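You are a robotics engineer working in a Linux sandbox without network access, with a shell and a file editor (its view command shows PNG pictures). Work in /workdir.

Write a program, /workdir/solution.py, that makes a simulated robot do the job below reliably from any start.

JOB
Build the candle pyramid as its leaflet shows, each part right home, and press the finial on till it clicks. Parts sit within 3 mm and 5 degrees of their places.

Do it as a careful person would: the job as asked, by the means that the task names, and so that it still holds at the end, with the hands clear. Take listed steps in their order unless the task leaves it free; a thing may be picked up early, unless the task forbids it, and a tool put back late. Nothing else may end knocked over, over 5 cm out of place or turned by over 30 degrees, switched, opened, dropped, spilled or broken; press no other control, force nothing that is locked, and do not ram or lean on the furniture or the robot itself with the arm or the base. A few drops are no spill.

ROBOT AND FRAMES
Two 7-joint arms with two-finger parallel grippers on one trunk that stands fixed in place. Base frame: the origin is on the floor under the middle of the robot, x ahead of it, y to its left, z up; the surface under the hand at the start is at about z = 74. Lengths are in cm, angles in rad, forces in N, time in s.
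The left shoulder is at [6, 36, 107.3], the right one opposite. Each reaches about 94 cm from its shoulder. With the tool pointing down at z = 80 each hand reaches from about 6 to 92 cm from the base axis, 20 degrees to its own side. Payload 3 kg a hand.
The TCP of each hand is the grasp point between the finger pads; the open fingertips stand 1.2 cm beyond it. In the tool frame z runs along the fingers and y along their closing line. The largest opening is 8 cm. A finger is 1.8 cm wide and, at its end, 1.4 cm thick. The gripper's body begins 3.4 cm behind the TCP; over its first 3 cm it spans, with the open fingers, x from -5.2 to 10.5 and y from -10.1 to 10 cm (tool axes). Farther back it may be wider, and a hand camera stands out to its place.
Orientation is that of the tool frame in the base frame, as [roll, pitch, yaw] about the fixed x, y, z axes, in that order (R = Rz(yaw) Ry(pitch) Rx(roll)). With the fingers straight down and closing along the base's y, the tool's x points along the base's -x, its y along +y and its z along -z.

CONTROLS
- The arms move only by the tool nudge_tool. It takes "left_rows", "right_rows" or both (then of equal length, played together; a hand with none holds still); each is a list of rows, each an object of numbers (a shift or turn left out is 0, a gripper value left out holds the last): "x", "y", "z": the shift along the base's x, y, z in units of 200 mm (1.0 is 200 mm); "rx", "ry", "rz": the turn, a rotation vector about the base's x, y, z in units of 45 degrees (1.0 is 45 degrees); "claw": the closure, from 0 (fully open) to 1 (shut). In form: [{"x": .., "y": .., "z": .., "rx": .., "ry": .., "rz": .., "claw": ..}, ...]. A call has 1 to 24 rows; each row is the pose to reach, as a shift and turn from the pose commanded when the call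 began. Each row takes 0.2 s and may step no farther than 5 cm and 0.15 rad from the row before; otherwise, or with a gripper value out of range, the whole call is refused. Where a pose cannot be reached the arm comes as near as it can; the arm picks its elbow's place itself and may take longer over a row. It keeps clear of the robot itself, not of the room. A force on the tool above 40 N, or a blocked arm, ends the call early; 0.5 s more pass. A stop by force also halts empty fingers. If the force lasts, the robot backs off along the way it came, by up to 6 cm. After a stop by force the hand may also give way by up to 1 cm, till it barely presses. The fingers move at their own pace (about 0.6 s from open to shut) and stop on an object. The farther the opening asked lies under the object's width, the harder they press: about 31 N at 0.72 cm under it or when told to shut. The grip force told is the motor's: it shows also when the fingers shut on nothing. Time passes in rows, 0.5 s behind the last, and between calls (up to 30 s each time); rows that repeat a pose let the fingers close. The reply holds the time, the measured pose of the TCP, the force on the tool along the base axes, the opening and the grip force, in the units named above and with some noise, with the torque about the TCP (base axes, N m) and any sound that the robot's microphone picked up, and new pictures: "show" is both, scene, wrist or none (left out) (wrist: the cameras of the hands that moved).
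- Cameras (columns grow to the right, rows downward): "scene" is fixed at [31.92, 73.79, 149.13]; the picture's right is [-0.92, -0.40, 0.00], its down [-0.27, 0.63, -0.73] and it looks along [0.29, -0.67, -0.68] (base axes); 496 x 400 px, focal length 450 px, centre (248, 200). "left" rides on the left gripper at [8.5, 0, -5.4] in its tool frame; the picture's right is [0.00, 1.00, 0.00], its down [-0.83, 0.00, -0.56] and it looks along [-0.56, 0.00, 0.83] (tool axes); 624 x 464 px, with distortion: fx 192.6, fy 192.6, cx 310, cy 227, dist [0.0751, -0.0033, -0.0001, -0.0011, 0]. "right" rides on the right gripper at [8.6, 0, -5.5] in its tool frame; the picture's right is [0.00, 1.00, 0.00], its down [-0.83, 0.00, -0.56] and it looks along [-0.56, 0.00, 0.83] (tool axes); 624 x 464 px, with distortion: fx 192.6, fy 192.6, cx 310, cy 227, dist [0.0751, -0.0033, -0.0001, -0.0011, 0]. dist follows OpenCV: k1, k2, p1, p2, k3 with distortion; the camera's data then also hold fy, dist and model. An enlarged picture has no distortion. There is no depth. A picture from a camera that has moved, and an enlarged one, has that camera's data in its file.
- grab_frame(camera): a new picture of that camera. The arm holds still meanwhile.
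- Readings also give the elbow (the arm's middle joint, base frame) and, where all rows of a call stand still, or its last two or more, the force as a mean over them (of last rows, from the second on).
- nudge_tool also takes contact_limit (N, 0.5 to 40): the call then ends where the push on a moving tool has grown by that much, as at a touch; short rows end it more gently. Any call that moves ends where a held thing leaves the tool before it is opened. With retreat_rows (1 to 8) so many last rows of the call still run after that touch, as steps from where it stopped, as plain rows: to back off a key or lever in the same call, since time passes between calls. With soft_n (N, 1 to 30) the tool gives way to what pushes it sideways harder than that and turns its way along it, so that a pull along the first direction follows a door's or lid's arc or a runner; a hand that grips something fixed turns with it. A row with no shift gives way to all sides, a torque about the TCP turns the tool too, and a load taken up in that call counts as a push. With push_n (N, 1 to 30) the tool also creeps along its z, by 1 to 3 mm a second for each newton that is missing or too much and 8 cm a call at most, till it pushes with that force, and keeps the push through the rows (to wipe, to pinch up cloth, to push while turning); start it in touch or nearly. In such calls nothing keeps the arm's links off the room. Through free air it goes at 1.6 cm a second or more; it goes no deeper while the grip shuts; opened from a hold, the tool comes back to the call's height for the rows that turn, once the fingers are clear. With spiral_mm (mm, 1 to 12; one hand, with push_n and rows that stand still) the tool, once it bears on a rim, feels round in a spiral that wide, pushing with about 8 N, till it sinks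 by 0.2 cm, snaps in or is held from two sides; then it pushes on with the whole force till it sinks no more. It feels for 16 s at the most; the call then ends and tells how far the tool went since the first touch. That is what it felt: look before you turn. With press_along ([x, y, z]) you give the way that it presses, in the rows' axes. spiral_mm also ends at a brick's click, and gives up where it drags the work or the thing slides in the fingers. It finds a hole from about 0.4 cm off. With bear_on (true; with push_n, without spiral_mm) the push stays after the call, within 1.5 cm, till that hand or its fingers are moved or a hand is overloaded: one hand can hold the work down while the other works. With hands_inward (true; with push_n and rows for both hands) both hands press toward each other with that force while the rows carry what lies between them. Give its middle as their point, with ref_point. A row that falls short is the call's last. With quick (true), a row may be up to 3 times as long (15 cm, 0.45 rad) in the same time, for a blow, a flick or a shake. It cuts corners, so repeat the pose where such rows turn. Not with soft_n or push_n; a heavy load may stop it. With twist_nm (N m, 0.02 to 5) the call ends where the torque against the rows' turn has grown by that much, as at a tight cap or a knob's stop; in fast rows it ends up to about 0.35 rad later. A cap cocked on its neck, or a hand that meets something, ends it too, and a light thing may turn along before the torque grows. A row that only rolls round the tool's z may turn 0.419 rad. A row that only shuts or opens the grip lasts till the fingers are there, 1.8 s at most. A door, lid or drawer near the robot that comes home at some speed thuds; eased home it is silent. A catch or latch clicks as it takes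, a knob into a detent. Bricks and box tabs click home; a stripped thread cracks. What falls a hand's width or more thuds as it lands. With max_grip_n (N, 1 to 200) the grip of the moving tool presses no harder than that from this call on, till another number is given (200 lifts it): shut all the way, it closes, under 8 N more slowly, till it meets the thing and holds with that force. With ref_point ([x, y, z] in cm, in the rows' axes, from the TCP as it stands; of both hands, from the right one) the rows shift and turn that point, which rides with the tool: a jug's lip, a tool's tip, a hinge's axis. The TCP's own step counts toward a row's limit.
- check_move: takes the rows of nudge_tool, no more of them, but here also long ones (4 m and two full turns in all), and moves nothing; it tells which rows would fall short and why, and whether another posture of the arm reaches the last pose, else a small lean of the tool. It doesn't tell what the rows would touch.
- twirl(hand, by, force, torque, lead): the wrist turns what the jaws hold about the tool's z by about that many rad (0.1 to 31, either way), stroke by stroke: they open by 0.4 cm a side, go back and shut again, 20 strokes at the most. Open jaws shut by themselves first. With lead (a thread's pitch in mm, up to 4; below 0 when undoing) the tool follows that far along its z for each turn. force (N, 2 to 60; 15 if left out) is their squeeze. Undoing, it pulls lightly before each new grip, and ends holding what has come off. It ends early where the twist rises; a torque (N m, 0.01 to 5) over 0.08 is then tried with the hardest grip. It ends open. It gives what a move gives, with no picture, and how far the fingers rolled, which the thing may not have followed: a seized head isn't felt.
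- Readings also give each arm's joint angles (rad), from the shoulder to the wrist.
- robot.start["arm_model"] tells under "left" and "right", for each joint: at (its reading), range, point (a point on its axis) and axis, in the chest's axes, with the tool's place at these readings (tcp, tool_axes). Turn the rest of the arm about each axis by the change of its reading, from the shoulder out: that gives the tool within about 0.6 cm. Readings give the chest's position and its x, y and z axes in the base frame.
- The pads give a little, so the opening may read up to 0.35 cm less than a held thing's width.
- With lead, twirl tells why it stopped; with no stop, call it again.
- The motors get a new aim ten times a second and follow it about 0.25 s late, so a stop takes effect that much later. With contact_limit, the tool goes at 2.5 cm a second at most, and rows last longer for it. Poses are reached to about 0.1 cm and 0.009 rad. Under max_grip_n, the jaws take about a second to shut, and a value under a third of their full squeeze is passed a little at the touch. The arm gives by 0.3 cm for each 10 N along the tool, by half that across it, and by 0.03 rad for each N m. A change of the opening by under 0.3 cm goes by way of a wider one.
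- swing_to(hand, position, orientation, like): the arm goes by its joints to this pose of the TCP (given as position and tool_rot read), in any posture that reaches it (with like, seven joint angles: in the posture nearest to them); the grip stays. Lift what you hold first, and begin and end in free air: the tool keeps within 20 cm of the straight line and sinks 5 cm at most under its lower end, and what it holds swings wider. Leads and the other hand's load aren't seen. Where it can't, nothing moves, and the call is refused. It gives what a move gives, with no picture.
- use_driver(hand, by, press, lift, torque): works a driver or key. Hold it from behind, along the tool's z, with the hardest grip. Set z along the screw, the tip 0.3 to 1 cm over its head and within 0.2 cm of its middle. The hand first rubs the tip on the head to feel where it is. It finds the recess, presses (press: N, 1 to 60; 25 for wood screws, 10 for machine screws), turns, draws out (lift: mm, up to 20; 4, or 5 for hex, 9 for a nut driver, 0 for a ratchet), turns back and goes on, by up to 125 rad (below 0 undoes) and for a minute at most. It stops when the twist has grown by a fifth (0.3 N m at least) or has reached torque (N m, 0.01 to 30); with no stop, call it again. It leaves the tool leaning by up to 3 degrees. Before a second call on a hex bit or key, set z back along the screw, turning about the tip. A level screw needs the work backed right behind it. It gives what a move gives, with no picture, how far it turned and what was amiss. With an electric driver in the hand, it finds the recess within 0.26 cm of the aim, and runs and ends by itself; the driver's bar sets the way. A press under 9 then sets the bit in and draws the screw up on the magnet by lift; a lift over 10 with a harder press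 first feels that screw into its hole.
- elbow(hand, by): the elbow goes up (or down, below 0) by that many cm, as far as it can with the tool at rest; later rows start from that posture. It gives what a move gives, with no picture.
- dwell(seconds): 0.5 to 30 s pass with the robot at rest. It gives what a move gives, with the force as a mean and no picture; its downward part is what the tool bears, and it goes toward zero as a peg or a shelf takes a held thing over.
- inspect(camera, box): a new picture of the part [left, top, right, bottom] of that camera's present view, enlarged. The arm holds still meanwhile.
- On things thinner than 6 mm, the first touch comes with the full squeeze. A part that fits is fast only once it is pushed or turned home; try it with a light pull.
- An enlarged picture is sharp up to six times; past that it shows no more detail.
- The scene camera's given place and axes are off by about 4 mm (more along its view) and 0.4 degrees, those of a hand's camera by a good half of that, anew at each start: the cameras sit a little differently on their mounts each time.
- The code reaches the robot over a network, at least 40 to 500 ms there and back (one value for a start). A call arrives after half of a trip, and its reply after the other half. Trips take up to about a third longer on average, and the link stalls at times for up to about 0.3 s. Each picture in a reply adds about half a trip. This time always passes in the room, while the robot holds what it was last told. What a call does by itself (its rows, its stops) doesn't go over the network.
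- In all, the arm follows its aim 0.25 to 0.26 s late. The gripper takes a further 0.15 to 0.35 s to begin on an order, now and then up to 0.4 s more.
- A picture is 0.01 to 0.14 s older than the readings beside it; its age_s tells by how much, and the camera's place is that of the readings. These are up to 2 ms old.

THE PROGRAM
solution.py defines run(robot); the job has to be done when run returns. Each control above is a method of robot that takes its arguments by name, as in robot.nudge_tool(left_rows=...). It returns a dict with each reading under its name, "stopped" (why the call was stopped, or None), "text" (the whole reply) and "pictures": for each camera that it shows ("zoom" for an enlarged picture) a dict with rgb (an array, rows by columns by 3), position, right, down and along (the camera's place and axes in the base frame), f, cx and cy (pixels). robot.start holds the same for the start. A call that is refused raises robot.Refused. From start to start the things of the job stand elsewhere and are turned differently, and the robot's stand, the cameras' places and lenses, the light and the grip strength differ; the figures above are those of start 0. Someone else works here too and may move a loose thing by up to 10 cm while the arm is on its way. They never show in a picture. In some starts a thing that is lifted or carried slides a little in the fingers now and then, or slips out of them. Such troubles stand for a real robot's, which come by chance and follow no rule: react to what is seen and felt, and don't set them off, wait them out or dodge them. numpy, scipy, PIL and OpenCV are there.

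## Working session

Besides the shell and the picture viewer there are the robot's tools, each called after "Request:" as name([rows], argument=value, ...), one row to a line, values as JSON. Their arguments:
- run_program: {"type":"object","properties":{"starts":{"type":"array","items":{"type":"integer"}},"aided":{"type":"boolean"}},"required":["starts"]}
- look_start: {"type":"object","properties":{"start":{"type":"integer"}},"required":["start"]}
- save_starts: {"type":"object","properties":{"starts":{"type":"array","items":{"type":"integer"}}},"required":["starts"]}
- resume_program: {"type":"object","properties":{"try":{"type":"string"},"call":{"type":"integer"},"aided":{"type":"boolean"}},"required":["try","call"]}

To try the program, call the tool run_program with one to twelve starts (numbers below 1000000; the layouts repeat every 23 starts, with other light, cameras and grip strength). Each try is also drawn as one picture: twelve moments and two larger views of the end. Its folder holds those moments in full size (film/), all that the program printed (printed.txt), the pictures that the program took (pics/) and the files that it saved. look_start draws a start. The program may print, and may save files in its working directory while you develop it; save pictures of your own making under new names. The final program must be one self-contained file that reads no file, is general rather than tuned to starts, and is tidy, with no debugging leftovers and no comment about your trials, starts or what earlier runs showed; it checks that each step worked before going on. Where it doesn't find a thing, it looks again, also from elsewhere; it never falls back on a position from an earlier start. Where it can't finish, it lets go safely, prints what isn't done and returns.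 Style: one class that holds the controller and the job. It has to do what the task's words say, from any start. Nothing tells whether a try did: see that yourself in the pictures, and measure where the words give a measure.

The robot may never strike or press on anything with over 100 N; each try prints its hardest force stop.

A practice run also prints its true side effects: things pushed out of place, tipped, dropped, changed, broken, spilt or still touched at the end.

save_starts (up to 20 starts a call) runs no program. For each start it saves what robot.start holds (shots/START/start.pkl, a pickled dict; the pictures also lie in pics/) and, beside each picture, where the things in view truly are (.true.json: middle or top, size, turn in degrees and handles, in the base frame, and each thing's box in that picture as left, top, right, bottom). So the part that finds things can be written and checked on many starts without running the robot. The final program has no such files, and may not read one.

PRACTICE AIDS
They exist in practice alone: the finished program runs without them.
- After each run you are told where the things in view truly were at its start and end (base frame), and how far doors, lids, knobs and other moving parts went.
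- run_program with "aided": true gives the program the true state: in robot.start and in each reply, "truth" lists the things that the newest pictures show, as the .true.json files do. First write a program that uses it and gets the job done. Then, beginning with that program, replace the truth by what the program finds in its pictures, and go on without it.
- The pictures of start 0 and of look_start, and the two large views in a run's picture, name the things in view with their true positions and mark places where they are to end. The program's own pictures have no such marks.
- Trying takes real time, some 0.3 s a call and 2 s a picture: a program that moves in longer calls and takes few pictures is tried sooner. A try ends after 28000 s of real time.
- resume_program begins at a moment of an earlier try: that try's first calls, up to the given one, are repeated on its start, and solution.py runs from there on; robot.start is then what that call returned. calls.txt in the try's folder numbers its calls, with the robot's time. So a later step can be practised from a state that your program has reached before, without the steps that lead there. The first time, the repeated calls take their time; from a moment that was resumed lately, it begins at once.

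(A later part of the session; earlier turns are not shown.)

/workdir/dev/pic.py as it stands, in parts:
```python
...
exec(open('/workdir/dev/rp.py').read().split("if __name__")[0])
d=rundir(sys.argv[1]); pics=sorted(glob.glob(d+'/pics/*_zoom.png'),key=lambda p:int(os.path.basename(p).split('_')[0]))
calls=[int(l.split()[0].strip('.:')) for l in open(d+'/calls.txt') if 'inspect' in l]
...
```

View /workdir/runs/044_start242/film.png

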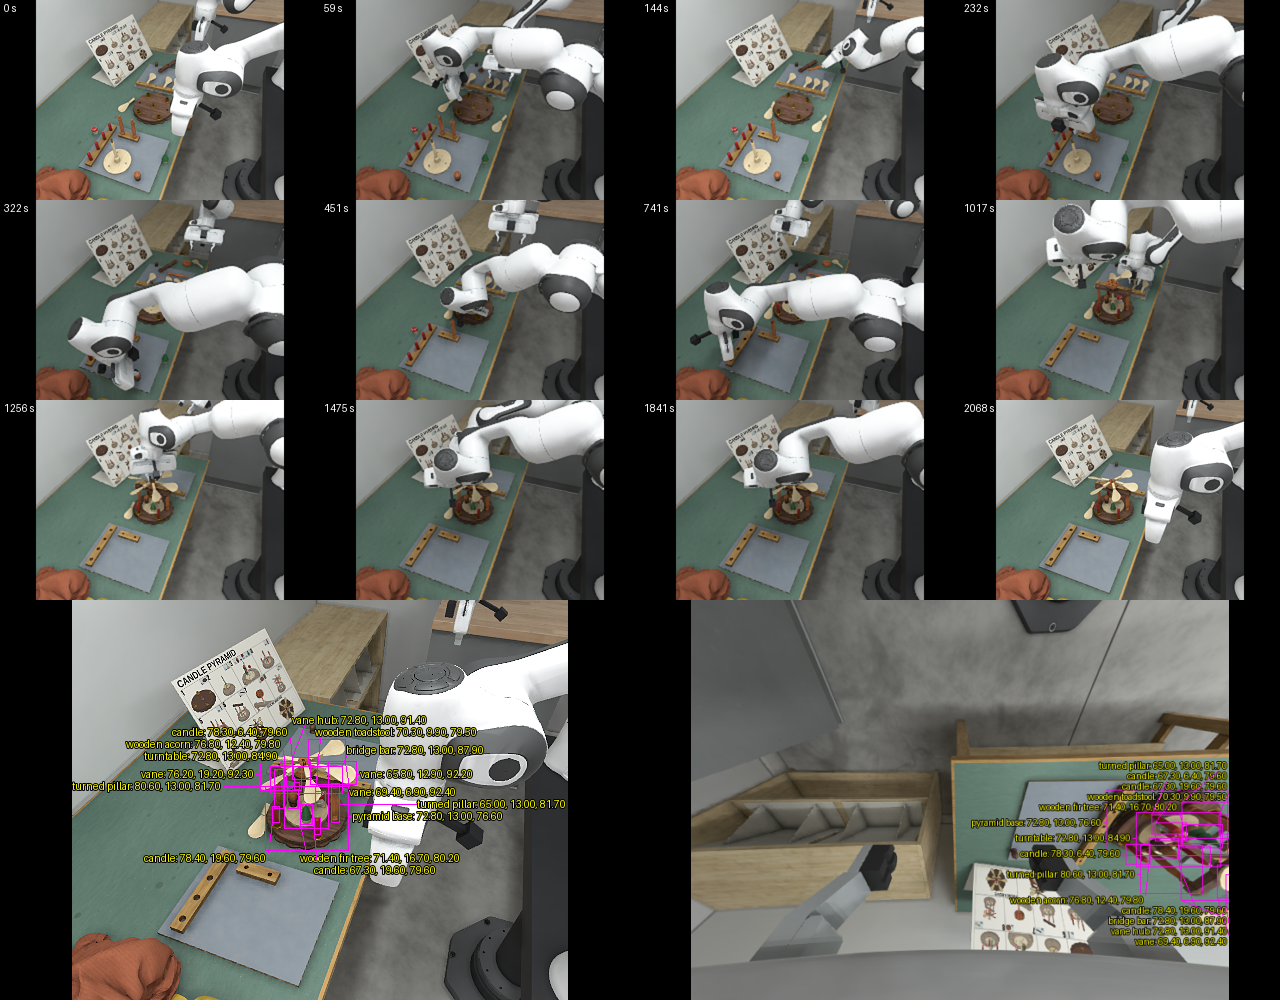

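View /tmp/a.png

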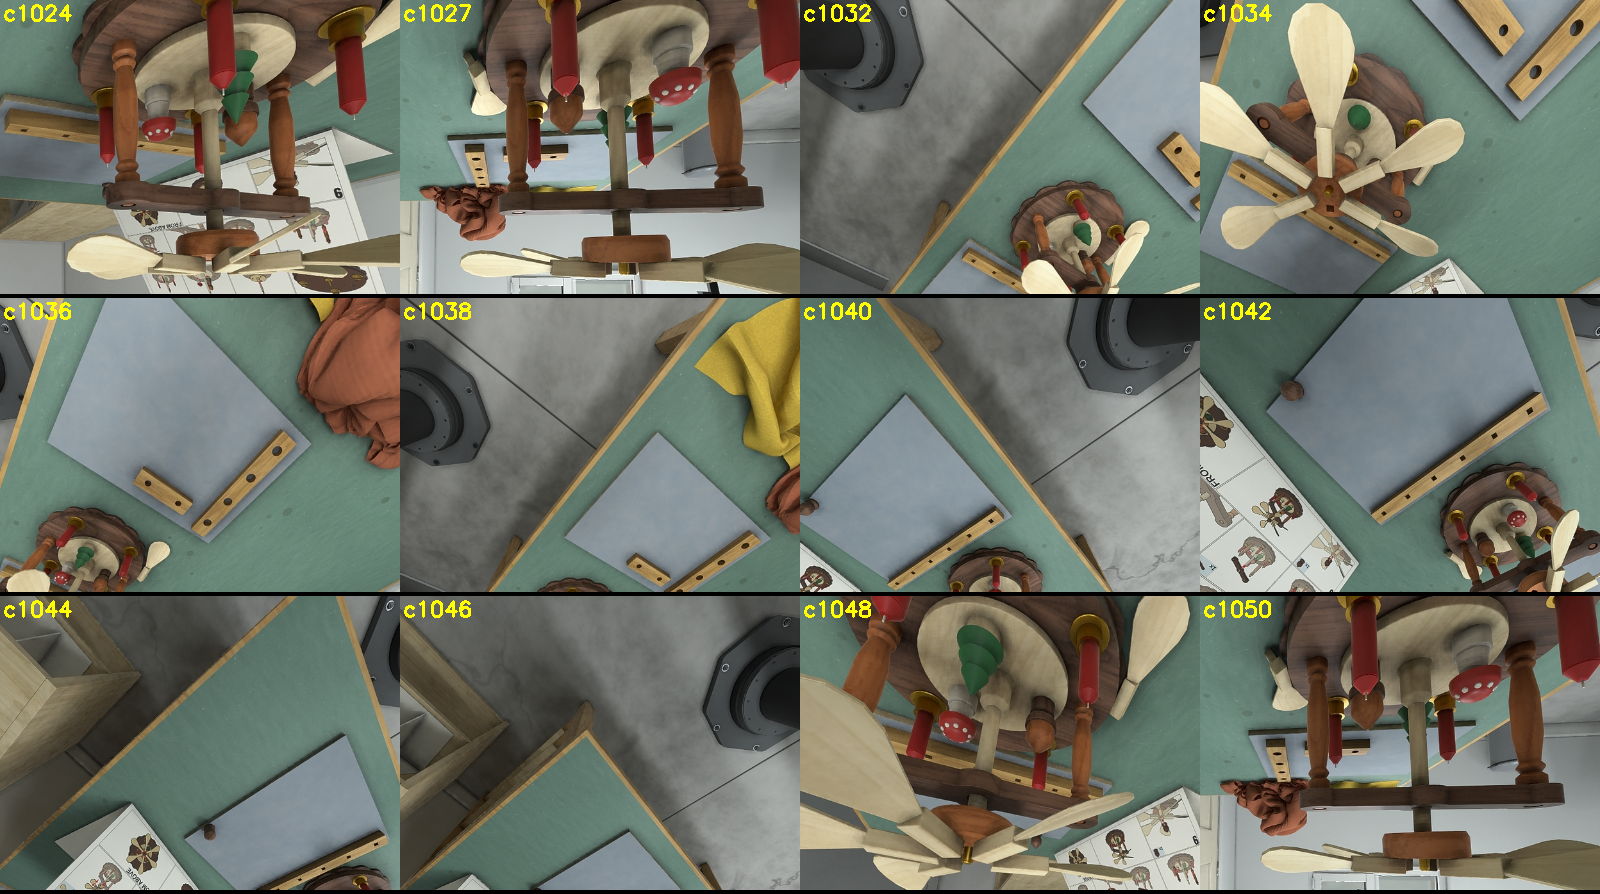

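Request:
run_program(starts=[243,244,245,246,247,248,249,250,251,252])

```text
start 243: the program ran to its end; ended at 1506 s after 734 calls; force stops 0; side effects: none; picture: runs/045_start243/film.png
truly, at the start (base frame, cm): pyramid base middle [65.5, -3.6, 76.6], turned -91.0 degrees; turntable middle [65.5, 27.5, 83.4], turned -90.0 degrees; wooden fir tree middle [56.7, 12.2, 77.9], turned -46.0 degrees; wooden toadstool middle [88.5, 20.9, 76.3], turned -23.0 degrees; wooden acorn middle [46.4, 27.3, 76.6], turned -78.0 degrees; candle middle [76.0, 31.0, 78.1], turned -90.0 degrees; candle middle [76.0, 25.5, 78.1], turned -90.0 degrees; candle middle [76.0, 20.0, 78.1], turned -90.0 degrees; candle middle [76.0, 14.5, 78.1], turned -90.0 degrees; turned pillar middle [63.5, 14.5, 81.9], turned -90.0 degrees; turned pillar middle [69.5, 14.5, 81.9], turned -90.0 degrees; bridge bar middle [64.5, -45.1, 75.6], turned -103.0 degrees; vane hub middle [53.4, -44.9, 75.8], turned -61.0 degrees; vane middle [46.0, -28.8, 74.9], turned -88.0 degrees; vane middle [48.0, -9.4, 74.7], turned 64.0 degrees; vane middle [84.2, -6.8, 74.7], turned -28.0 degrees
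truly, at the end (base frame, cm): pyramid base middle [65.5, -3.6, 76.6], turned -91.0 degrees; turntable middle [65.5, -3.6, 84.9], turned -179.0 degrees; wooden fir tree middle [65.5, 0.3, 80.2], turned 157.0 degrees; wooden toadstool middle [62.1, -5.6, 79.5], turned 65.0 degrees; wooden acorn middle [69.0, -5.6, 79.8], turned -42.0 degrees; candle middle [72.1, -9.3, 79.6], turned -16.0 degrees; candle middle [72.2, 1.8, 79.6], turned 168.0 degrees; candle middle [59.0, 2.0, 79.6], turned -137.0 degrees; candle middle [58.9, -9.1, 79.6], turned -134.0 degrees; turned pillar middle [65.4, -11.4, 81.7], turned -120.0 degrees; turned pillar middle [65.6, 4.1, 81.7], turned -92.0 degrees; bridge bar middle [65.6, -3.6, 87.9], turned -91.0 degrees; vane hub middle [65.5, -3.6, 91.4], turned 138.0 degrees; vane middle [66.9, 3.2, 92.3], turned 78.0 degrees; vane middle [72.1, -1.5, 92.3], turned 18.0 degrees; vane middle [64.0, -10.5, 92.3], turned -102.0 degrees
Setback: the vane is not where it was expected
The pyramid is built.

start 244: the program ran to its end; ended at 1243 s after 704 calls; force stops 0; side effects: none; picture: runs/045_start244/film.png
truly, at the start (base frame, cm): pyramid base middle [66.0, 5.0, 76.6], turned -90.0 degrees; turntable middle [63.6, 36.3, 83.4], turned 154.0 degrees; wooden fir tree middle [54.8, 49.9, 77.0], turned 107.0 degrees; wooden toadstool middle [49.4, 27.7, 77.2], turned 139.0 degrees; wooden acorn middle [48.9, 16.5, 76.6], turned -13.0 degrees; candle middle [76.0, 41.0, 78.1], turned -90.0 degrees; candle middle [76.0, 35.5, 78.1], turned -90.0 degrees; candle middle [76.0, 30.0, 78.1], turned -90.0 degrees; candle middle [76.0, 24.5, 78.1], turned -90.0 degrees; turned pillar middle [63.5, 24.5, 81.9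], turned -90.0 degrees; turned pillar middle [69.5, 24.5, 81.9], turned -90.0 degrees; bridge bar middle [60.5, -39.7, 75.4], turned 84.0 degrees; vane hub middle [76.9, -37.2, 75.6], turned -152.0 degrees; vane middle [48.3, 4.5, 74.7], turned 105.0 degrees; vane middle [46.0, -23.7, 74.7], turned 84.0 degrees; vane middle [61.8, -18.7, 76.7], turned -91.0 degrees
truly, at the end (base frame, cm): pyramid base middle [66.0, 5.0, 76.6], turned -90.0 degrees; turntable middle [66.0, 5.0, 84.9], turned 134.0 degrees; wooden fir tree middle [69.0, 7.8, 80.2], turned -123.0 degrees; wooden toadstool middle [62.2, 6.2, 79.5], turned -22.0 degrees; wooden acorn middle [67.0, 1.1, 79.8], turned 36.0 degrees; candle middle [59.5, 10.6, 79.6], turned -180.0 degrees; candle middle [59.4, -0.5, 79.6], turned 85.0 degrees; candle middle [72.6, -0.5, 79.6], turned 15.0 degrees; candle middle [72.6, 10.5, 79.6], turned -45.0 degrees; turned pillar middle [66.0, 12.8, 81.7], turned 30.0 degrees; turned pillar middle [66.0, -2.8, 81.7], turned -136.0 degrees; bridge bar middle [66.0, 5.1, 87.9], turned -90.0 degrees; vane hub middle [66.0, 5.0, 91.4], turned 105.0 degrees; vane middle [67.8, -1.7, 92.3], turned -75.0 degrees; vane middle [59.3, 6.9, 92.3], turned 165.0 degrees; vane middle [71.0, 10.0, 92.3], turned 45.0 degrees
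The pyramid is built.

start 245: the program ran to its end; ended at 1178 s after 698 calls; force stops 1, the hardest at 40 N; side effects: none; picture: runs/045_start245/film.png
truly, at the start (base frame, cm): pyramid base middle [66.0, 0.0, 76.6], turned -90.0 degrees; turntable middle [63.0, 32.2, 83.4], turned -179.0 degrees; wooden fir tree middle [58.0, 16.4, 77.9], turned 44.0 degrees; wooden toadstool middle [47.5, 8.7, 76.3], turned 50.0 degrees; wooden acorn middle [46.3, 20.9, 76.6], turned 55.0 degrees; candle middle [76.0, 36.0, 78.1], turned -90.0 degrees; candle middle [76.0, 30.5, 78.1], turned -90.0 degrees; candle middle [76.0, 25.0, 78.1], turned -90.0 degrees; candle middle [76.0, 19.5, 78.1], turned -90.0 degrees; turned pillar middle [63.5, 19.5, 81.9], turned -90.0 degrees; turned pillar middle [69.5, 19.5, 81.9], turned -90.0 degrees; bridge bar middle [68.2, -40.5, 75.6], turned -127.0 degrees; vane hub middle [46.5, -46.5, 74.9], turned 138.0 degrees; vane middle [51.0, -22.5, 76.7], turned -90.0 degrees; vane middle [56.2, -22.5, 76.7], turned -90.0 degrees; vane middle [48.5, -1.3, 74.7], turned 60.0 degrees
truly, at the end (base frame, cm): pyramid base middle [66.0, 0.0, 76.6], turned -90.0 degrees; turntable middle [66.0, 0.0, 84.9], turned -85.0 degrees; wooden fir tree middle [68.3, -3.2, 80.2], turned 159.0 degrees; wooden toadstool middle [67.6, 3.6, 79.5], turned 43.0 degrees; wooden acorn middle [62.0, -0.4, 79.8], turned -3.0 degrees; candle middle [72.6, -5.6, 79.6], turned 29.0 degrees; candle middle [59.5, 5.5, 79.6], turned -92.0 degrees; candle middle [72.7, 5.5, 79.6], turned 90.0 degrees; candle middle [59.4, -5.5, 79.6], turned -134.0 degrees; turned pillar middle [66.0, 7.8, 81.7], turned -132.0 degrees; turned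 pillar middle [66.0, -7.8, 81.7], turned -120.0 degrees; bridge bar middle [66.0, 0.0, 87.9], turned -90.0 degrees; vane hub middle [66.0, 0.0, 91.4], turned -176.0 degrees; vane middle [69.1, 6.3, 92.3], turned 64.0 degrees; vane middle [59.0, -0.5, 92.3], turned -176.0 degrees; vane middle [73.0, 0.4, 92.3], turned 4.0 degrees
The pyramid is built.

start 246: the program ran to its end; ended at 1429 s after 777 calls; force stops 0; side effects: none; picture: runs/045_start246/film.png
truly, at the start (base frame, cm): pyramid base middle [64.3, 6.4, 76.6], turned 173.0 degrees; turntable middle [86.2, 19.8, 82.9], turned 175.0 degrees; wooden fir tree middle [48.4, 15.9, 77.0], turned -71.0 degrees; wooden toadstool middle [68.4, 43.9, 77.2], turned 176.0 degrees; wooden acorn middle [48.7, 25.2, 77.5], turned -74.0 degrees; candle middle [76.0, 41.0, 78.1], turned -90.0 degrees; candle middle [76.0, 35.5, 78.1], turned -90.0 degrees; candle middle [76.0, 30.0, 78.1], turned -90.0 degrees; candle middle [76.0, 24.5, 78.1], turned -90.0 degrees; turned pillar middle [63.5, 24.5, 81.9], turned -90.0 degrees; turned pillar middle [69.5, 24.5, 81.9], turned -90.0 degrees; bridge bar middle [70.9, -37.9, 75.4], turned -122.0 degrees; vane hub middle [48.6, -25.6, 75.8], turned -125.0 degrees; vane middle [47.1, -13.8, 75.2], turned 104.0 degrees; vane middle [55.8, -43.4, 74.7], turned 170.0 degrees; vane middle [61.4, -17.5, 76.7], turned -90.0 degrees
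truly, at the end (base frame, cm): pyramid base middle [64.3, 6.4, 76.6], turned 173.0 degrees; turntable middle [64.3, 6.4, 84.9], turned -6.0 degrees; wooden fir tree middle [63.9, 2.5, 80.2], turned -71.0 degrees; wooden toadstool middle [68.0, 8.1, 79.5], turned -34.0 degrees; wooden acorn middle [61.0, 8.7, 79.8], turned -62.0 degrees; candle middle [59.6, 13.6, 79.6], turned 126.0 degrees; candle middle [70.6, 12.3, 79.6], turned -156.0 degrees; candle middle [58.0, 0.5, 79.6], turned 56.0 degrees; candle middle [69.0, -0.8, 79.6], turned -141.0 degrees; turned pillar middle [72.0, 5.5, 81.7], turned -111.0 degrees; turned pillar middle [56.6, 7.4, 81.7], turned 127.0 degrees; bridge bar middle [64.3, 6.4, 87.9], turned 173.0 degrees; vane hub middle [64.3, 6.4, 91.4], turned -47.0 degrees; vane middle [71.2, 7.9, 92.3], turned 13.0 degrees; vane middle [59.6, 11.6, 92.3], turned 133.0 degrees; vane middle [62.2, -0.3, 92.3], turned -108.0 degrees
Setback: the toadstool slipped out of the fingers
The pyramid is built.

start 247: the program ran to its end; ended at 1390 s after 695 calls; force stops 0; side effects: none; picture: runs/045_start247/film.png
truly, at the start (base frame, cm): pyramid base middle [70.2, 10.1, 76.6], turned -88.0 degrees; turntable middle [91.5, 43.1, 82.5], turned -107.0 degrees; wooden fir tree middle [60.6, 47.8, 77.9], turned 178.0 degrees; wooden toadstool middle [71.4, 40.4, 77.2], turned -171.0 degrees; wooden acorn middle [56.4, 25.2, 77.5], turned 164.0 degrees; candle middle [81.0, 46.0, 78.1], turned -90.0 degrees; candle middle [81.0, 40.5, 78.1], turned -90.0 degrees; candle middle [81.0, 35.0, 78.1], turned -90.0 degrees; candle middle [81.0, 29.5, 78.1], turned -90.0 degrees; turned pillar middle [68.5, 29.5, 81.9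], turned -90.0 degrees; turned pillar middle [74.5, 29.5, 81.9], turned -90.0 degrees; bridge bar middle [75.4, -22.3, 75.6], turned -3.0 degrees; vane hub middle [69.8, -38.5, 74.9], turned 140.0 degrees; vane middle [49.4, -13.5, 74.7], turned -90.0 degrees; vane middle [61.2, -12.5, 76.7], turned -90.0 degrees; vane middle [66.4, -12.5, 76.7], turned -90.0 degrees
truly, at the end (base frame, cm): pyramid base middle [70.2, 10.1, 76.6], turned -88.0 degrees; turntable middle [70.3, 10.1, 84.9], turned 121.0 degrees; wooden fir tree middle [73.7, 12.1, 80.2], turned -177.0 degrees; wooden toadstool middle [66.8, 12.0, 79.5], turned -123.0 degrees; wooden acorn middle [70.3, 6.1, 79.8], turned -62.0 degrees; candle middle [63.8, 4.4, 79.6], turned -104.0 degrees; candle middle [63.5, 15.4, 79.6], turned -103.0 degrees; candle middle [77.0, 4.8, 79.6], turned -91.0 degrees; candle middle [76.6, 15.8, 79.6], turned -57.0 degrees; turned pillar middle [70.0, 17.9, 81.7], turned -72.0 degrees; turned pillar middle [70.5, 2.3, 81.7], turned 168.0 degrees; bridge bar middle [70.2, 10.1, 87.9], turned -88.0 degrees; vane hub middle [70.2, 10.1, 91.4], turned 1.0 degrees; vane middle [66.7, 16.1, 92.3], turned 121.0 degrees; vane middle [73.7, 16.2, 92.3], turned 61.0 degrees; vane middle [63.2, 9.9, 92.3], turned -179.0 degrees
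The pyramid is built.

start 248: the program ran to its end; ended at 1431 s after 761 calls; force stops 0; side effects: none; picture: runs/045_start248/film.png
truly, at the start (base frame, cm): pyramid base middle [65.2, 9.3, 76.6], turned -89.0 degrees; turntable middle [91.5, 40.4, 82.5], turned 71.0 degrees; wooden fir tree middle [50.2, 56.4, 75.0], turned 126.0 degrees; wooden toadstool middle [57.5, 54.0, 76.3], turned 124.0 degrees; wooden acorn middle [54.0, 48.3, 77.5], turned -176.0 degrees; candle middle [76.0, 46.0, 78.1], turned -90.0 degrees; candle middle [76.0, 40.5, 78.1], turned -90.0 degrees; candle middle [76.0, 35.0, 78.1], turned -90.0 degrees; candle middle [76.0, 29.5, 78.1], turned -90.0 degrees; turned pillar middle [63.5, 29.5, 81.9], turned -90.0 degrees; turned pillar middle [69.5, 29.5, 81.9], turned -90.0 degrees; bridge bar middle [70.4, -29.0, 75.6], turned 111.0 degrees; vane hub middle [51.6, -39.3, 74.9], turned -33.0 degrees; vane middle [50.0, -12.4, 76.7], turned -90.0 degrees; vane middle [55.2, -12.4, 76.7], turned -90.0 degrees; vane middle [48.4, 4.0, 74.7], turned 79.0 degrees
truly, at the end (base frame, cm): pyramid base middle [65.2, 9.4, 76.6], turned -89.0 degrees; turntable middle [65.2, 9.4, 84.9], turned -119.0 degrees; wooden fir tree middle [68.6, 11.5, 80.2], turned 17.0 degrees; wooden toadstool middle [61.6, 11.3, 79.5], turned -28.0 degrees; wooden acorn middle [65.3, 5.4, 79.8], turned 130.0 degrees; candle middle [58.7, 3.7, 79.6], turned -136.0 degrees; candle middle [58.5, 14.8, 79.6], turned -138.0 degrees; candle middle [71.6, 15.1, 79.6], turned 76.0 degrees; candle middle [71.9, 4.0, 79.6], turned -28.0 degrees; turned pillar middle [65.4, 1.6, 81.7], turned -139.0 degrees; turned pillar middle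 [65.0, 17.2, 81.7], turned -41.0 degrees; bridge bar middle [65.2, 9.4, 87.9], turned 91.0 degrees; vane hub middle [65.2, 9.4, 91.4], turned -77.0 degrees; vane middle [60.1, 4.6, 92.3], turned -137.0 degrees; vane middle [70.3, 14.2, 92.3], turned 43.0 degrees; vane middle [63.6, 16.2, 92.3], turned 103.0 degrees
Setback: no grip brings the candle home
The pyramid is built.

start 249: the program ran to its end; ended at 1482 s after 687 calls; force stops 0; side effects: none; picture: runs/045_start249/film.png
truly, at the start (base frame, cm): pyramid base middle [75.8, 11.4, 76.6], turned 2.0 degrees; turntable middle [68.3, 44.3, 83.4], turned 92.0 degrees; wooden fir tree middle [52.1, 45.6, 77.0], turned -97.0 degrees; wooden toadstool middle [63.5, 29.6, 77.2], turned 100.0 degrees; wooden acorn middle [56.3, 34.0, 77.5], turned -139.0 degrees; candle middle [82.6, 46.4, 78.1], turned -91.0 degrees; candle middle [82.5, 40.9, 78.1], turned -91.0 degrees; candle middle [82.4, 35.4, 78.1], turned -91.0 degrees; candle middle [82.3, 29.9, 78.1], turned -91.0 degrees; turned pillar middle [69.8, 30.1, 81.9], turned -91.0 degrees; turned pillar middle [75.8, 30.0, 81.9], turned -91.0 degrees; bridge bar middle [78.0, -34.4, 75.3], turned -94.0 degrees; vane hub middle [54.8, -23.5, 75.8], turned 167.0 degrees; vane middle [55.8, -13.0, 76.7], turned -90.0 degrees; vane middle [61.0, -13.0, 76.7], turned -90.0 degrees; vane middle [66.2, -13.0, 76.7], turned -90.0 degrees
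truly, at the end (base frame, cm): pyramid base middle [75.8, 11.5, 76.6], turned 2.0 degrees; turntable middle [75.8, 11.5, 84.9], turned 121.0 degrees; wooden fir tree middle [79.2, 13.6, 80.2], turned -42.0 degrees; wooden toadstool middle [72.3, 13.4, 79.5], turned 21.0 degrees; wooden acorn middle [75.9, 7.5, 79.8], turned -126.0 degrees; candle middle [81.6, 5.1, 79.6], turned -165.0 degrees; candle middle [70.0, 17.9, 79.6], turned -59.0 degrees; candle middle [70.6, 4.6, 79.6], turned 61.0 degrees; candle middle [81.1, 18.2, 79.6], turned -73.0 degrees; turned pillar middle [83.6, 11.7, 81.7], turned 44.0 degrees; turned pillar middle [68.0, 11.2, 81.7], turned -116.0 degrees; bridge bar middle [75.8, 11.4, 87.9], turned -178.0 degrees; vane hub middle [75.8, 11.5, 91.4], turned 18.0 degrees; vane middle [81.0, 6.8, 92.3], turned -42.0 degrees; vane middle [77.2, 18.3, 92.3], turned 78.0 degrees; vane middle [74.3, 4.6, 92.3], turned -102.0 degrees
The pyramid is built.

start 250: the program ran to its end; ended at 1237 s after 667 calls; force stops 0; side effects: none; picture: runs/045_start250/film.png
truly, at the start (base frame, cm): pyramid base middle [67.1, 3.6, 76.6], turned -85.0 degrees; turntable middle [86.8, 25.1, 82.5], turned 97.0 degrees; wooden fir tree middle [65.1, 37.1, 77.9], turned 44.0 degrees; wooden toadstool middle [72.2, 36.5, 77.2], turned 71.0 degrees; wooden acorn middle [58.1, 35.2, 77.5], turned -22.0 degrees; candle middle [76.0, 41.0, 78.1], turned -90.0 degrees; candle middle [76.0, 35.5, 78.1], turned -90.0 degrees; candle middle [76.0, 30.0, 78.1], turned -90.0 degrees; candle middle [76.0, 24.5, 78.1], turned -90.0 degrees; turned pillar middle [63.5, 24.5, 81.9], turned -90.0 degrees; turned pillar middle [69.5,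 24.5, 81.9], turned -90.0 degrees; bridge bar middle [62.6, -40.3, 75.3], turned -125.0 degrees; vane hub middle [50.0, 9.5, 74.9], turned 70.0 degrees; vane middle [47.0, -21.5, 75.1], turned 54.0 degrees; vane middle [54.8, -17.6, 76.7], turned -93.0 degrees; vane middle [60.0, -17.9, 76.7], turned -93.0 degrees
truly, at the end (base frame, cm): pyramid base middle [67.1, 3.6, 76.6], turned -85.0 degrees; turntable middle [67.1, 3.7, 84.9], turned -87.0 degrees; wooden fir tree middle [63.2, 3.5, 80.2], turned 118.0 degrees; wooden toadstool middle [69.3, 0.3, 79.5], turned -153.0 degrees; wooden acorn middle [68.9, 7.2, 79.8], turned -86.0 degrees; candle middle [60.0, 8.5, 79.6], turned -157.0 degrees; candle middle [74.2, -1.2, 79.6], turned -117.0 degrees; candle middle [73.2, 9.8, 79.6], turned 80.0 degrees; candle middle [61.1, -2.5, 79.6], turned -114.0 degrees; turned pillar middle [67.9, -4.2, 81.7], turned -116.0 degrees; turned pillar middle [66.4, 11.4, 81.7], turned 37.0 degrees; bridge bar middle [67.1, 3.7, 87.9], turned -85.0 degrees; vane hub middle [67.1, 3.6, 91.4], turned -117.0 degrees; vane middle [63.3, 9.5, 92.3], turned 123.0 degrees; vane middle [60.1, 3.3, 92.3], turned -177.0 degrees; vane middle [74.1, 4.0, 92.3], turned 3.0 degrees
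The pyramid is built.

start 251: the program ran to its end; ended at 1665 s after 738 calls; force stops 0; side effects: none; picture: runs/045_start251/film.png
truly, at the start (base frame, cm): pyramid base middle [65.0, 10.5, 76.6], turned -91.0 degrees; turntable middle [85.8, 26.0, 82.9], turned 7.0 degrees; wooden fir tree middle [66.8, 41.2, 77.9], turned -131.0 degrees; wooden toadstool middle [49.3, 22.6, 76.3], turned 83.0 degrees; wooden acorn middle [57.3, 48.6, 77.5], turned -95.0 degrees; candle middle [76.0, 46.0, 78.1], turned -90.0 degrees; candle middle [76.0, 40.5, 78.1], turned -90.0 degrees; candle middle [76.0, 35.0, 78.1], turned -90.0 degrees; candle middle [76.0, 29.5, 78.1], turned -90.0 degrees; turned pillar middle [63.5, 29.5, 81.9], turned -90.0 degrees; turned pillar middle [69.5, 29.5, 81.9], turned -90.0 degrees; bridge bar middle [67.5, -33.8, 75.3], turned -69.0 degrees; vane hub middle [50.1, -36.4, 74.9], turned -109.0 degrees; vane middle [51.0, -20.2, 75.6], turned -82.0 degrees; vane middle [46.1, 10.5, 74.7], turned -98.0 degrees; vane middle [61.4, -12.5, 76.7], turned -90.0 degrees
truly, at the end (base frame, cm): pyramid base middle [65.1, 10.5, 76.6], turned -91.0 degrees; turntable middle [65.0, 10.5, 84.9], turned -152.0 degrees; wooden fir tree middle [63.2, 14.1, 80.2], turned 166.0 degrees; wooden toadstool middle [62.9, 7.1, 79.5], turned 166.0 degrees; wooden acorn middle [69.1, 10.3, 79.8], turned -107.0 degrees; candle middle [58.5, 16.2, 79.6], turned 120.0 degrees; candle middle [58.4, 5.1, 79.6], turned -151.0 degrees; candle middle [71.6, 4.9, 79.6], turned 16.0 degrees; candle middle [71.8, 15.9, 79.6], turned -126.0 degrees; turned pillar middle [65.2, 18.3, 81.7], turned -123.0 degrees; turned pillar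 middle [64.9, 2.8, 81.7], turned 72.0 degrees; bridge bar middle [65.1, 10.6, 87.9], turned 89.0 degrees; vane hub middle [65.0, 10.5, 91.4], turned 104.0 degrees; vane middle [66.7, 3.7, 92.3], turned -76.0 degrees; vane middle [63.3, 17.3, 92.3], turned 104.0 degrees; vane middle [70.1, 15.4, 92.3], turned 44.0 degrees
The pyramid is built.

start 252: the program ran to its end; ended at 1342 s after 755 calls; force stops 0; side effects: none; picture: runs/045_start252/film.png
truly, at the start (base frame, cm): pyramid base middle [66.7, 5.2, 76.6], turned -88.0 degrees; turntable middle [63.9, 36.4, 83.4], turned -179.0 degrees; wooden fir tree middle [50.7, 24.7, 77.9], turned 44.0 degrees; wooden toadstool middle [86.0, 44.9, 76.3], turned 33.0 degrees; wooden acorn middle [54.5, 46.4, 76.6], turned 84.0 degrees; candle middle [75.5, 40.1, 78.1], turned -88.0 degrees; candle middle [75.7, 34.6, 78.1], turned -88.0 degrees; candle middle [75.9, 29.1, 78.1], turned -88.0 degrees; candle middle [76.2, 23.6, 78.1], turned -88.0 degrees; turned pillar middle [63.7, 23.1, 81.9], turned -88.0 degrees; turned pillar middle [69.7, 23.4, 81.9], turned -88.0 degrees; bridge bar middle [69.5, -30.0, 75.6], turned 0.0 degrees; vane hub middle [48.1, -34.5, 75.8], turned 124.0 degrees; vane middle [47.5, 0.9, 74.7], turned 102.0 degrees; vane middle [56.2, -17.5, 76.7], turned -90.0 degrees; vane middle [61.4, -17.5, 76.7], turned -90.0 degrees
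truly, at the end (base frame, cm): pyramid base middle [66.7, 5.2, 76.6], turned -88.0 degrees; turntable middle [66.7, 5.2, 84.9], turned -30.0 degrees; wooden fir tree middle [64.7, 1.8, 80.2], turned 135.0 degrees; wooden toadstool middle [70.7, 5.2, 79.5], turned -165.0 degrees; wooden acorn middle [64.7, 8.7, 79.8], turned 145.0 degrees; candle middle [60.0, 10.5, 79.6], turned -145.0 degrees; candle middle [60.3, -0.6, 79.6], turned -177.0 degrees; candle middle [73.5, -0.1, 79.6], turned 17.0 degrees; candle middle [73.1, 10.9, 79.6], turned -89.0 degrees; turned pillar middle [66.4, 13.0, 81.7], turned -59.0 degrees; turned pillar middle [67.0, -2.6, 81.7], turned -68.0 degrees; bridge bar middle [66.7, 5.2, 87.9], turned 92.0 degrees; vane hub middle [66.7, 5.2, 91.4], turned 76.0 degrees; vane middle [68.4, 12.0, 92.3], turned 76.0 degrees; vane middle [73.5, 7.1, 92.3], turned 16.0 degrees; vane middle [61.7, 10.1, 92.3], turned 136.0 degrees
The pyramid is built.
```

```bash
cd /workdir && cmp solution.py runs/045_start252/solution.py && cmp solution.py bak/solution_043.py && echo "same file as tested" && grep -n -E "open\(|pickle|truth|imwrite" solution.py | head; python - <<'E'
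import glob,cv2,numpy as np,os
ims=[]
for st in range(243,253):
    d=f'/workdir/runs/045_start{st}'
    pics=sorted(glob.glob(d+'/pics/*_zoom.png'),key=lambda p:int(os.path.basename(p).split('_')[0]))
    for p in pics[-4],pics[-1]:
        im=cv2.imread(p); s=min(400/im.shape[1],297/im.shape[0]); im=cv2.resize(im,None,fx=s,fy=s,interpolation=cv2.INTER_AREA); c=np.zeros((298,400,3),np.uint8); c[:im.shape[0],:im.shape[1]]=im; cv2.putText(c,str(st),(3,20),0,.7,(0,255,255),2); ims.append(c)
cv2.imwrite('/tmp/a.png',np.vstack([np.hstack(ims[i:i+4]) for i in range(0,20,4)]))
ims=[]
for st in range(243,253):
    im=cv2.imread(sorted(glob.glob(f'/workdir/runs/045_start{st}/film/*.png'))[-1]); h,w=im.shape[:2]; im=cv2.resize(im[int(.15*h):int(.75*h),int(.2*w):int(.7*w)],(360,348),interpolation=cv2.INTER_CUBIC); cv2.putText(im,str(st),(3,20),0,.7,(0,255,255),2); ims.append(im)
cv2.imwrite('/tmp/b.png',np.vstack([np.hstack(ims[:5]),np.hstack(ims[5:])]))
E
```

```text
same file as tested
```

View /tmp/a.png

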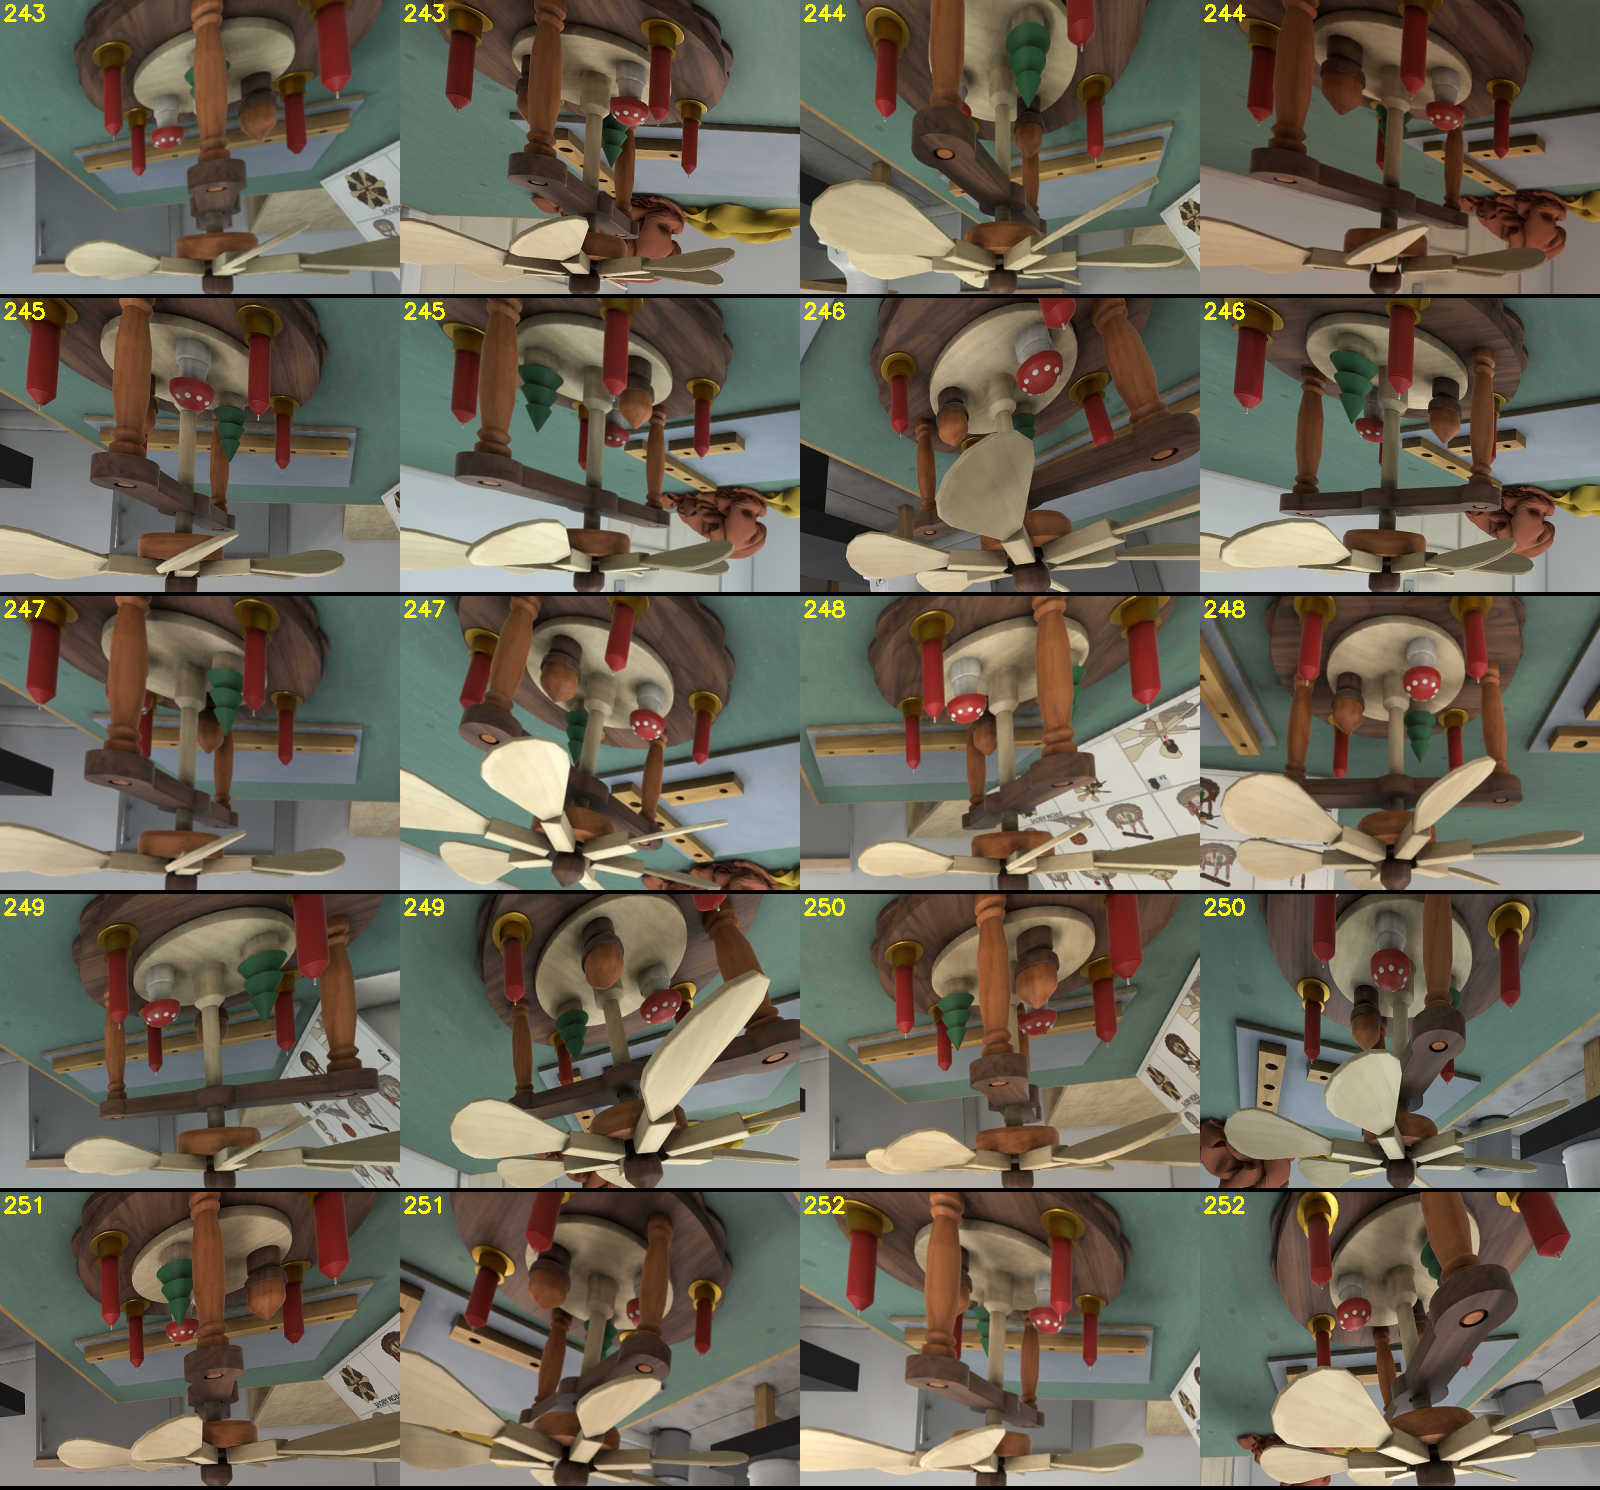

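View /tmp/b.png

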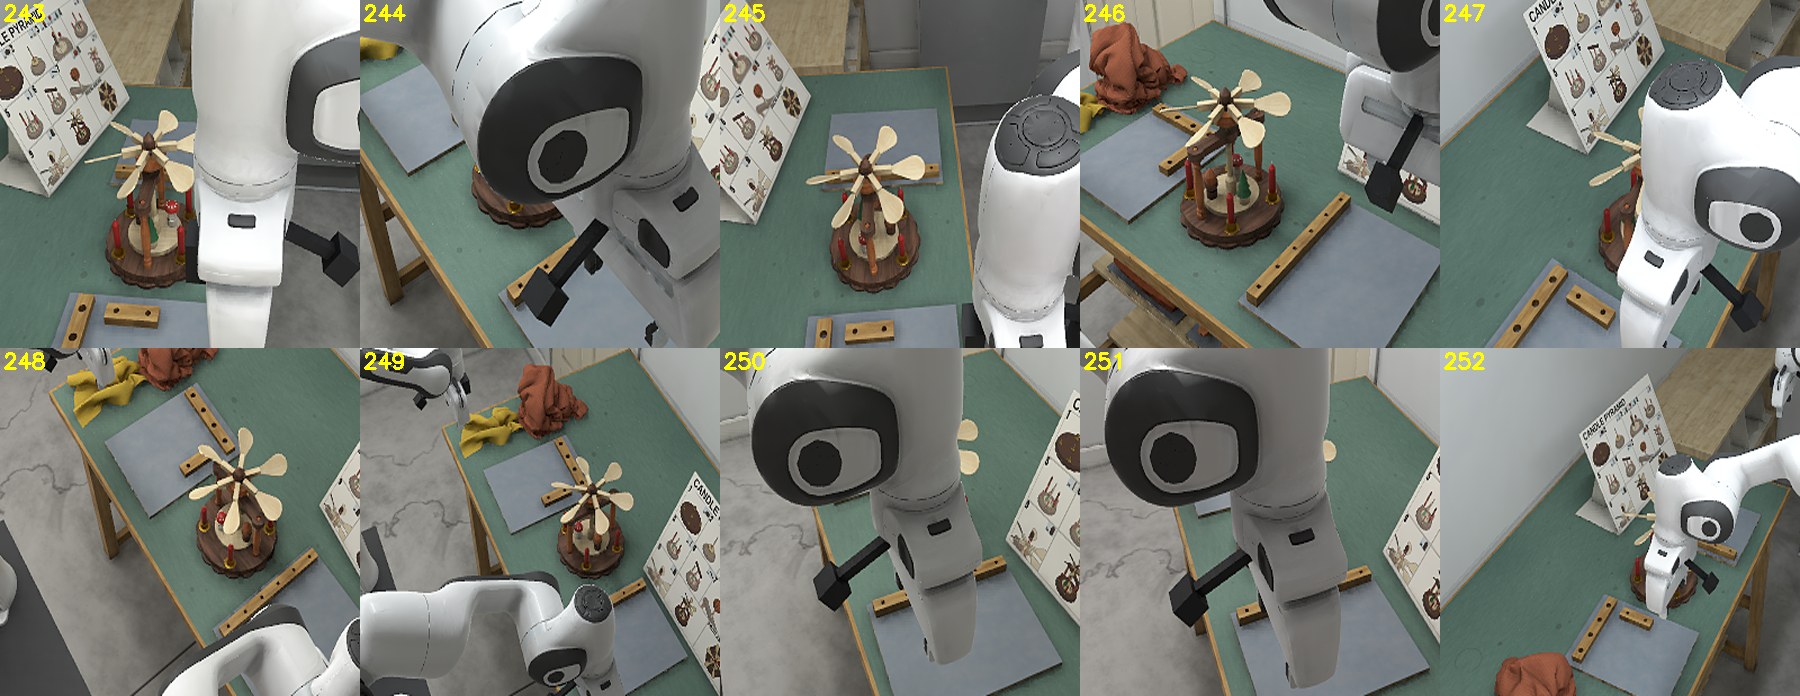

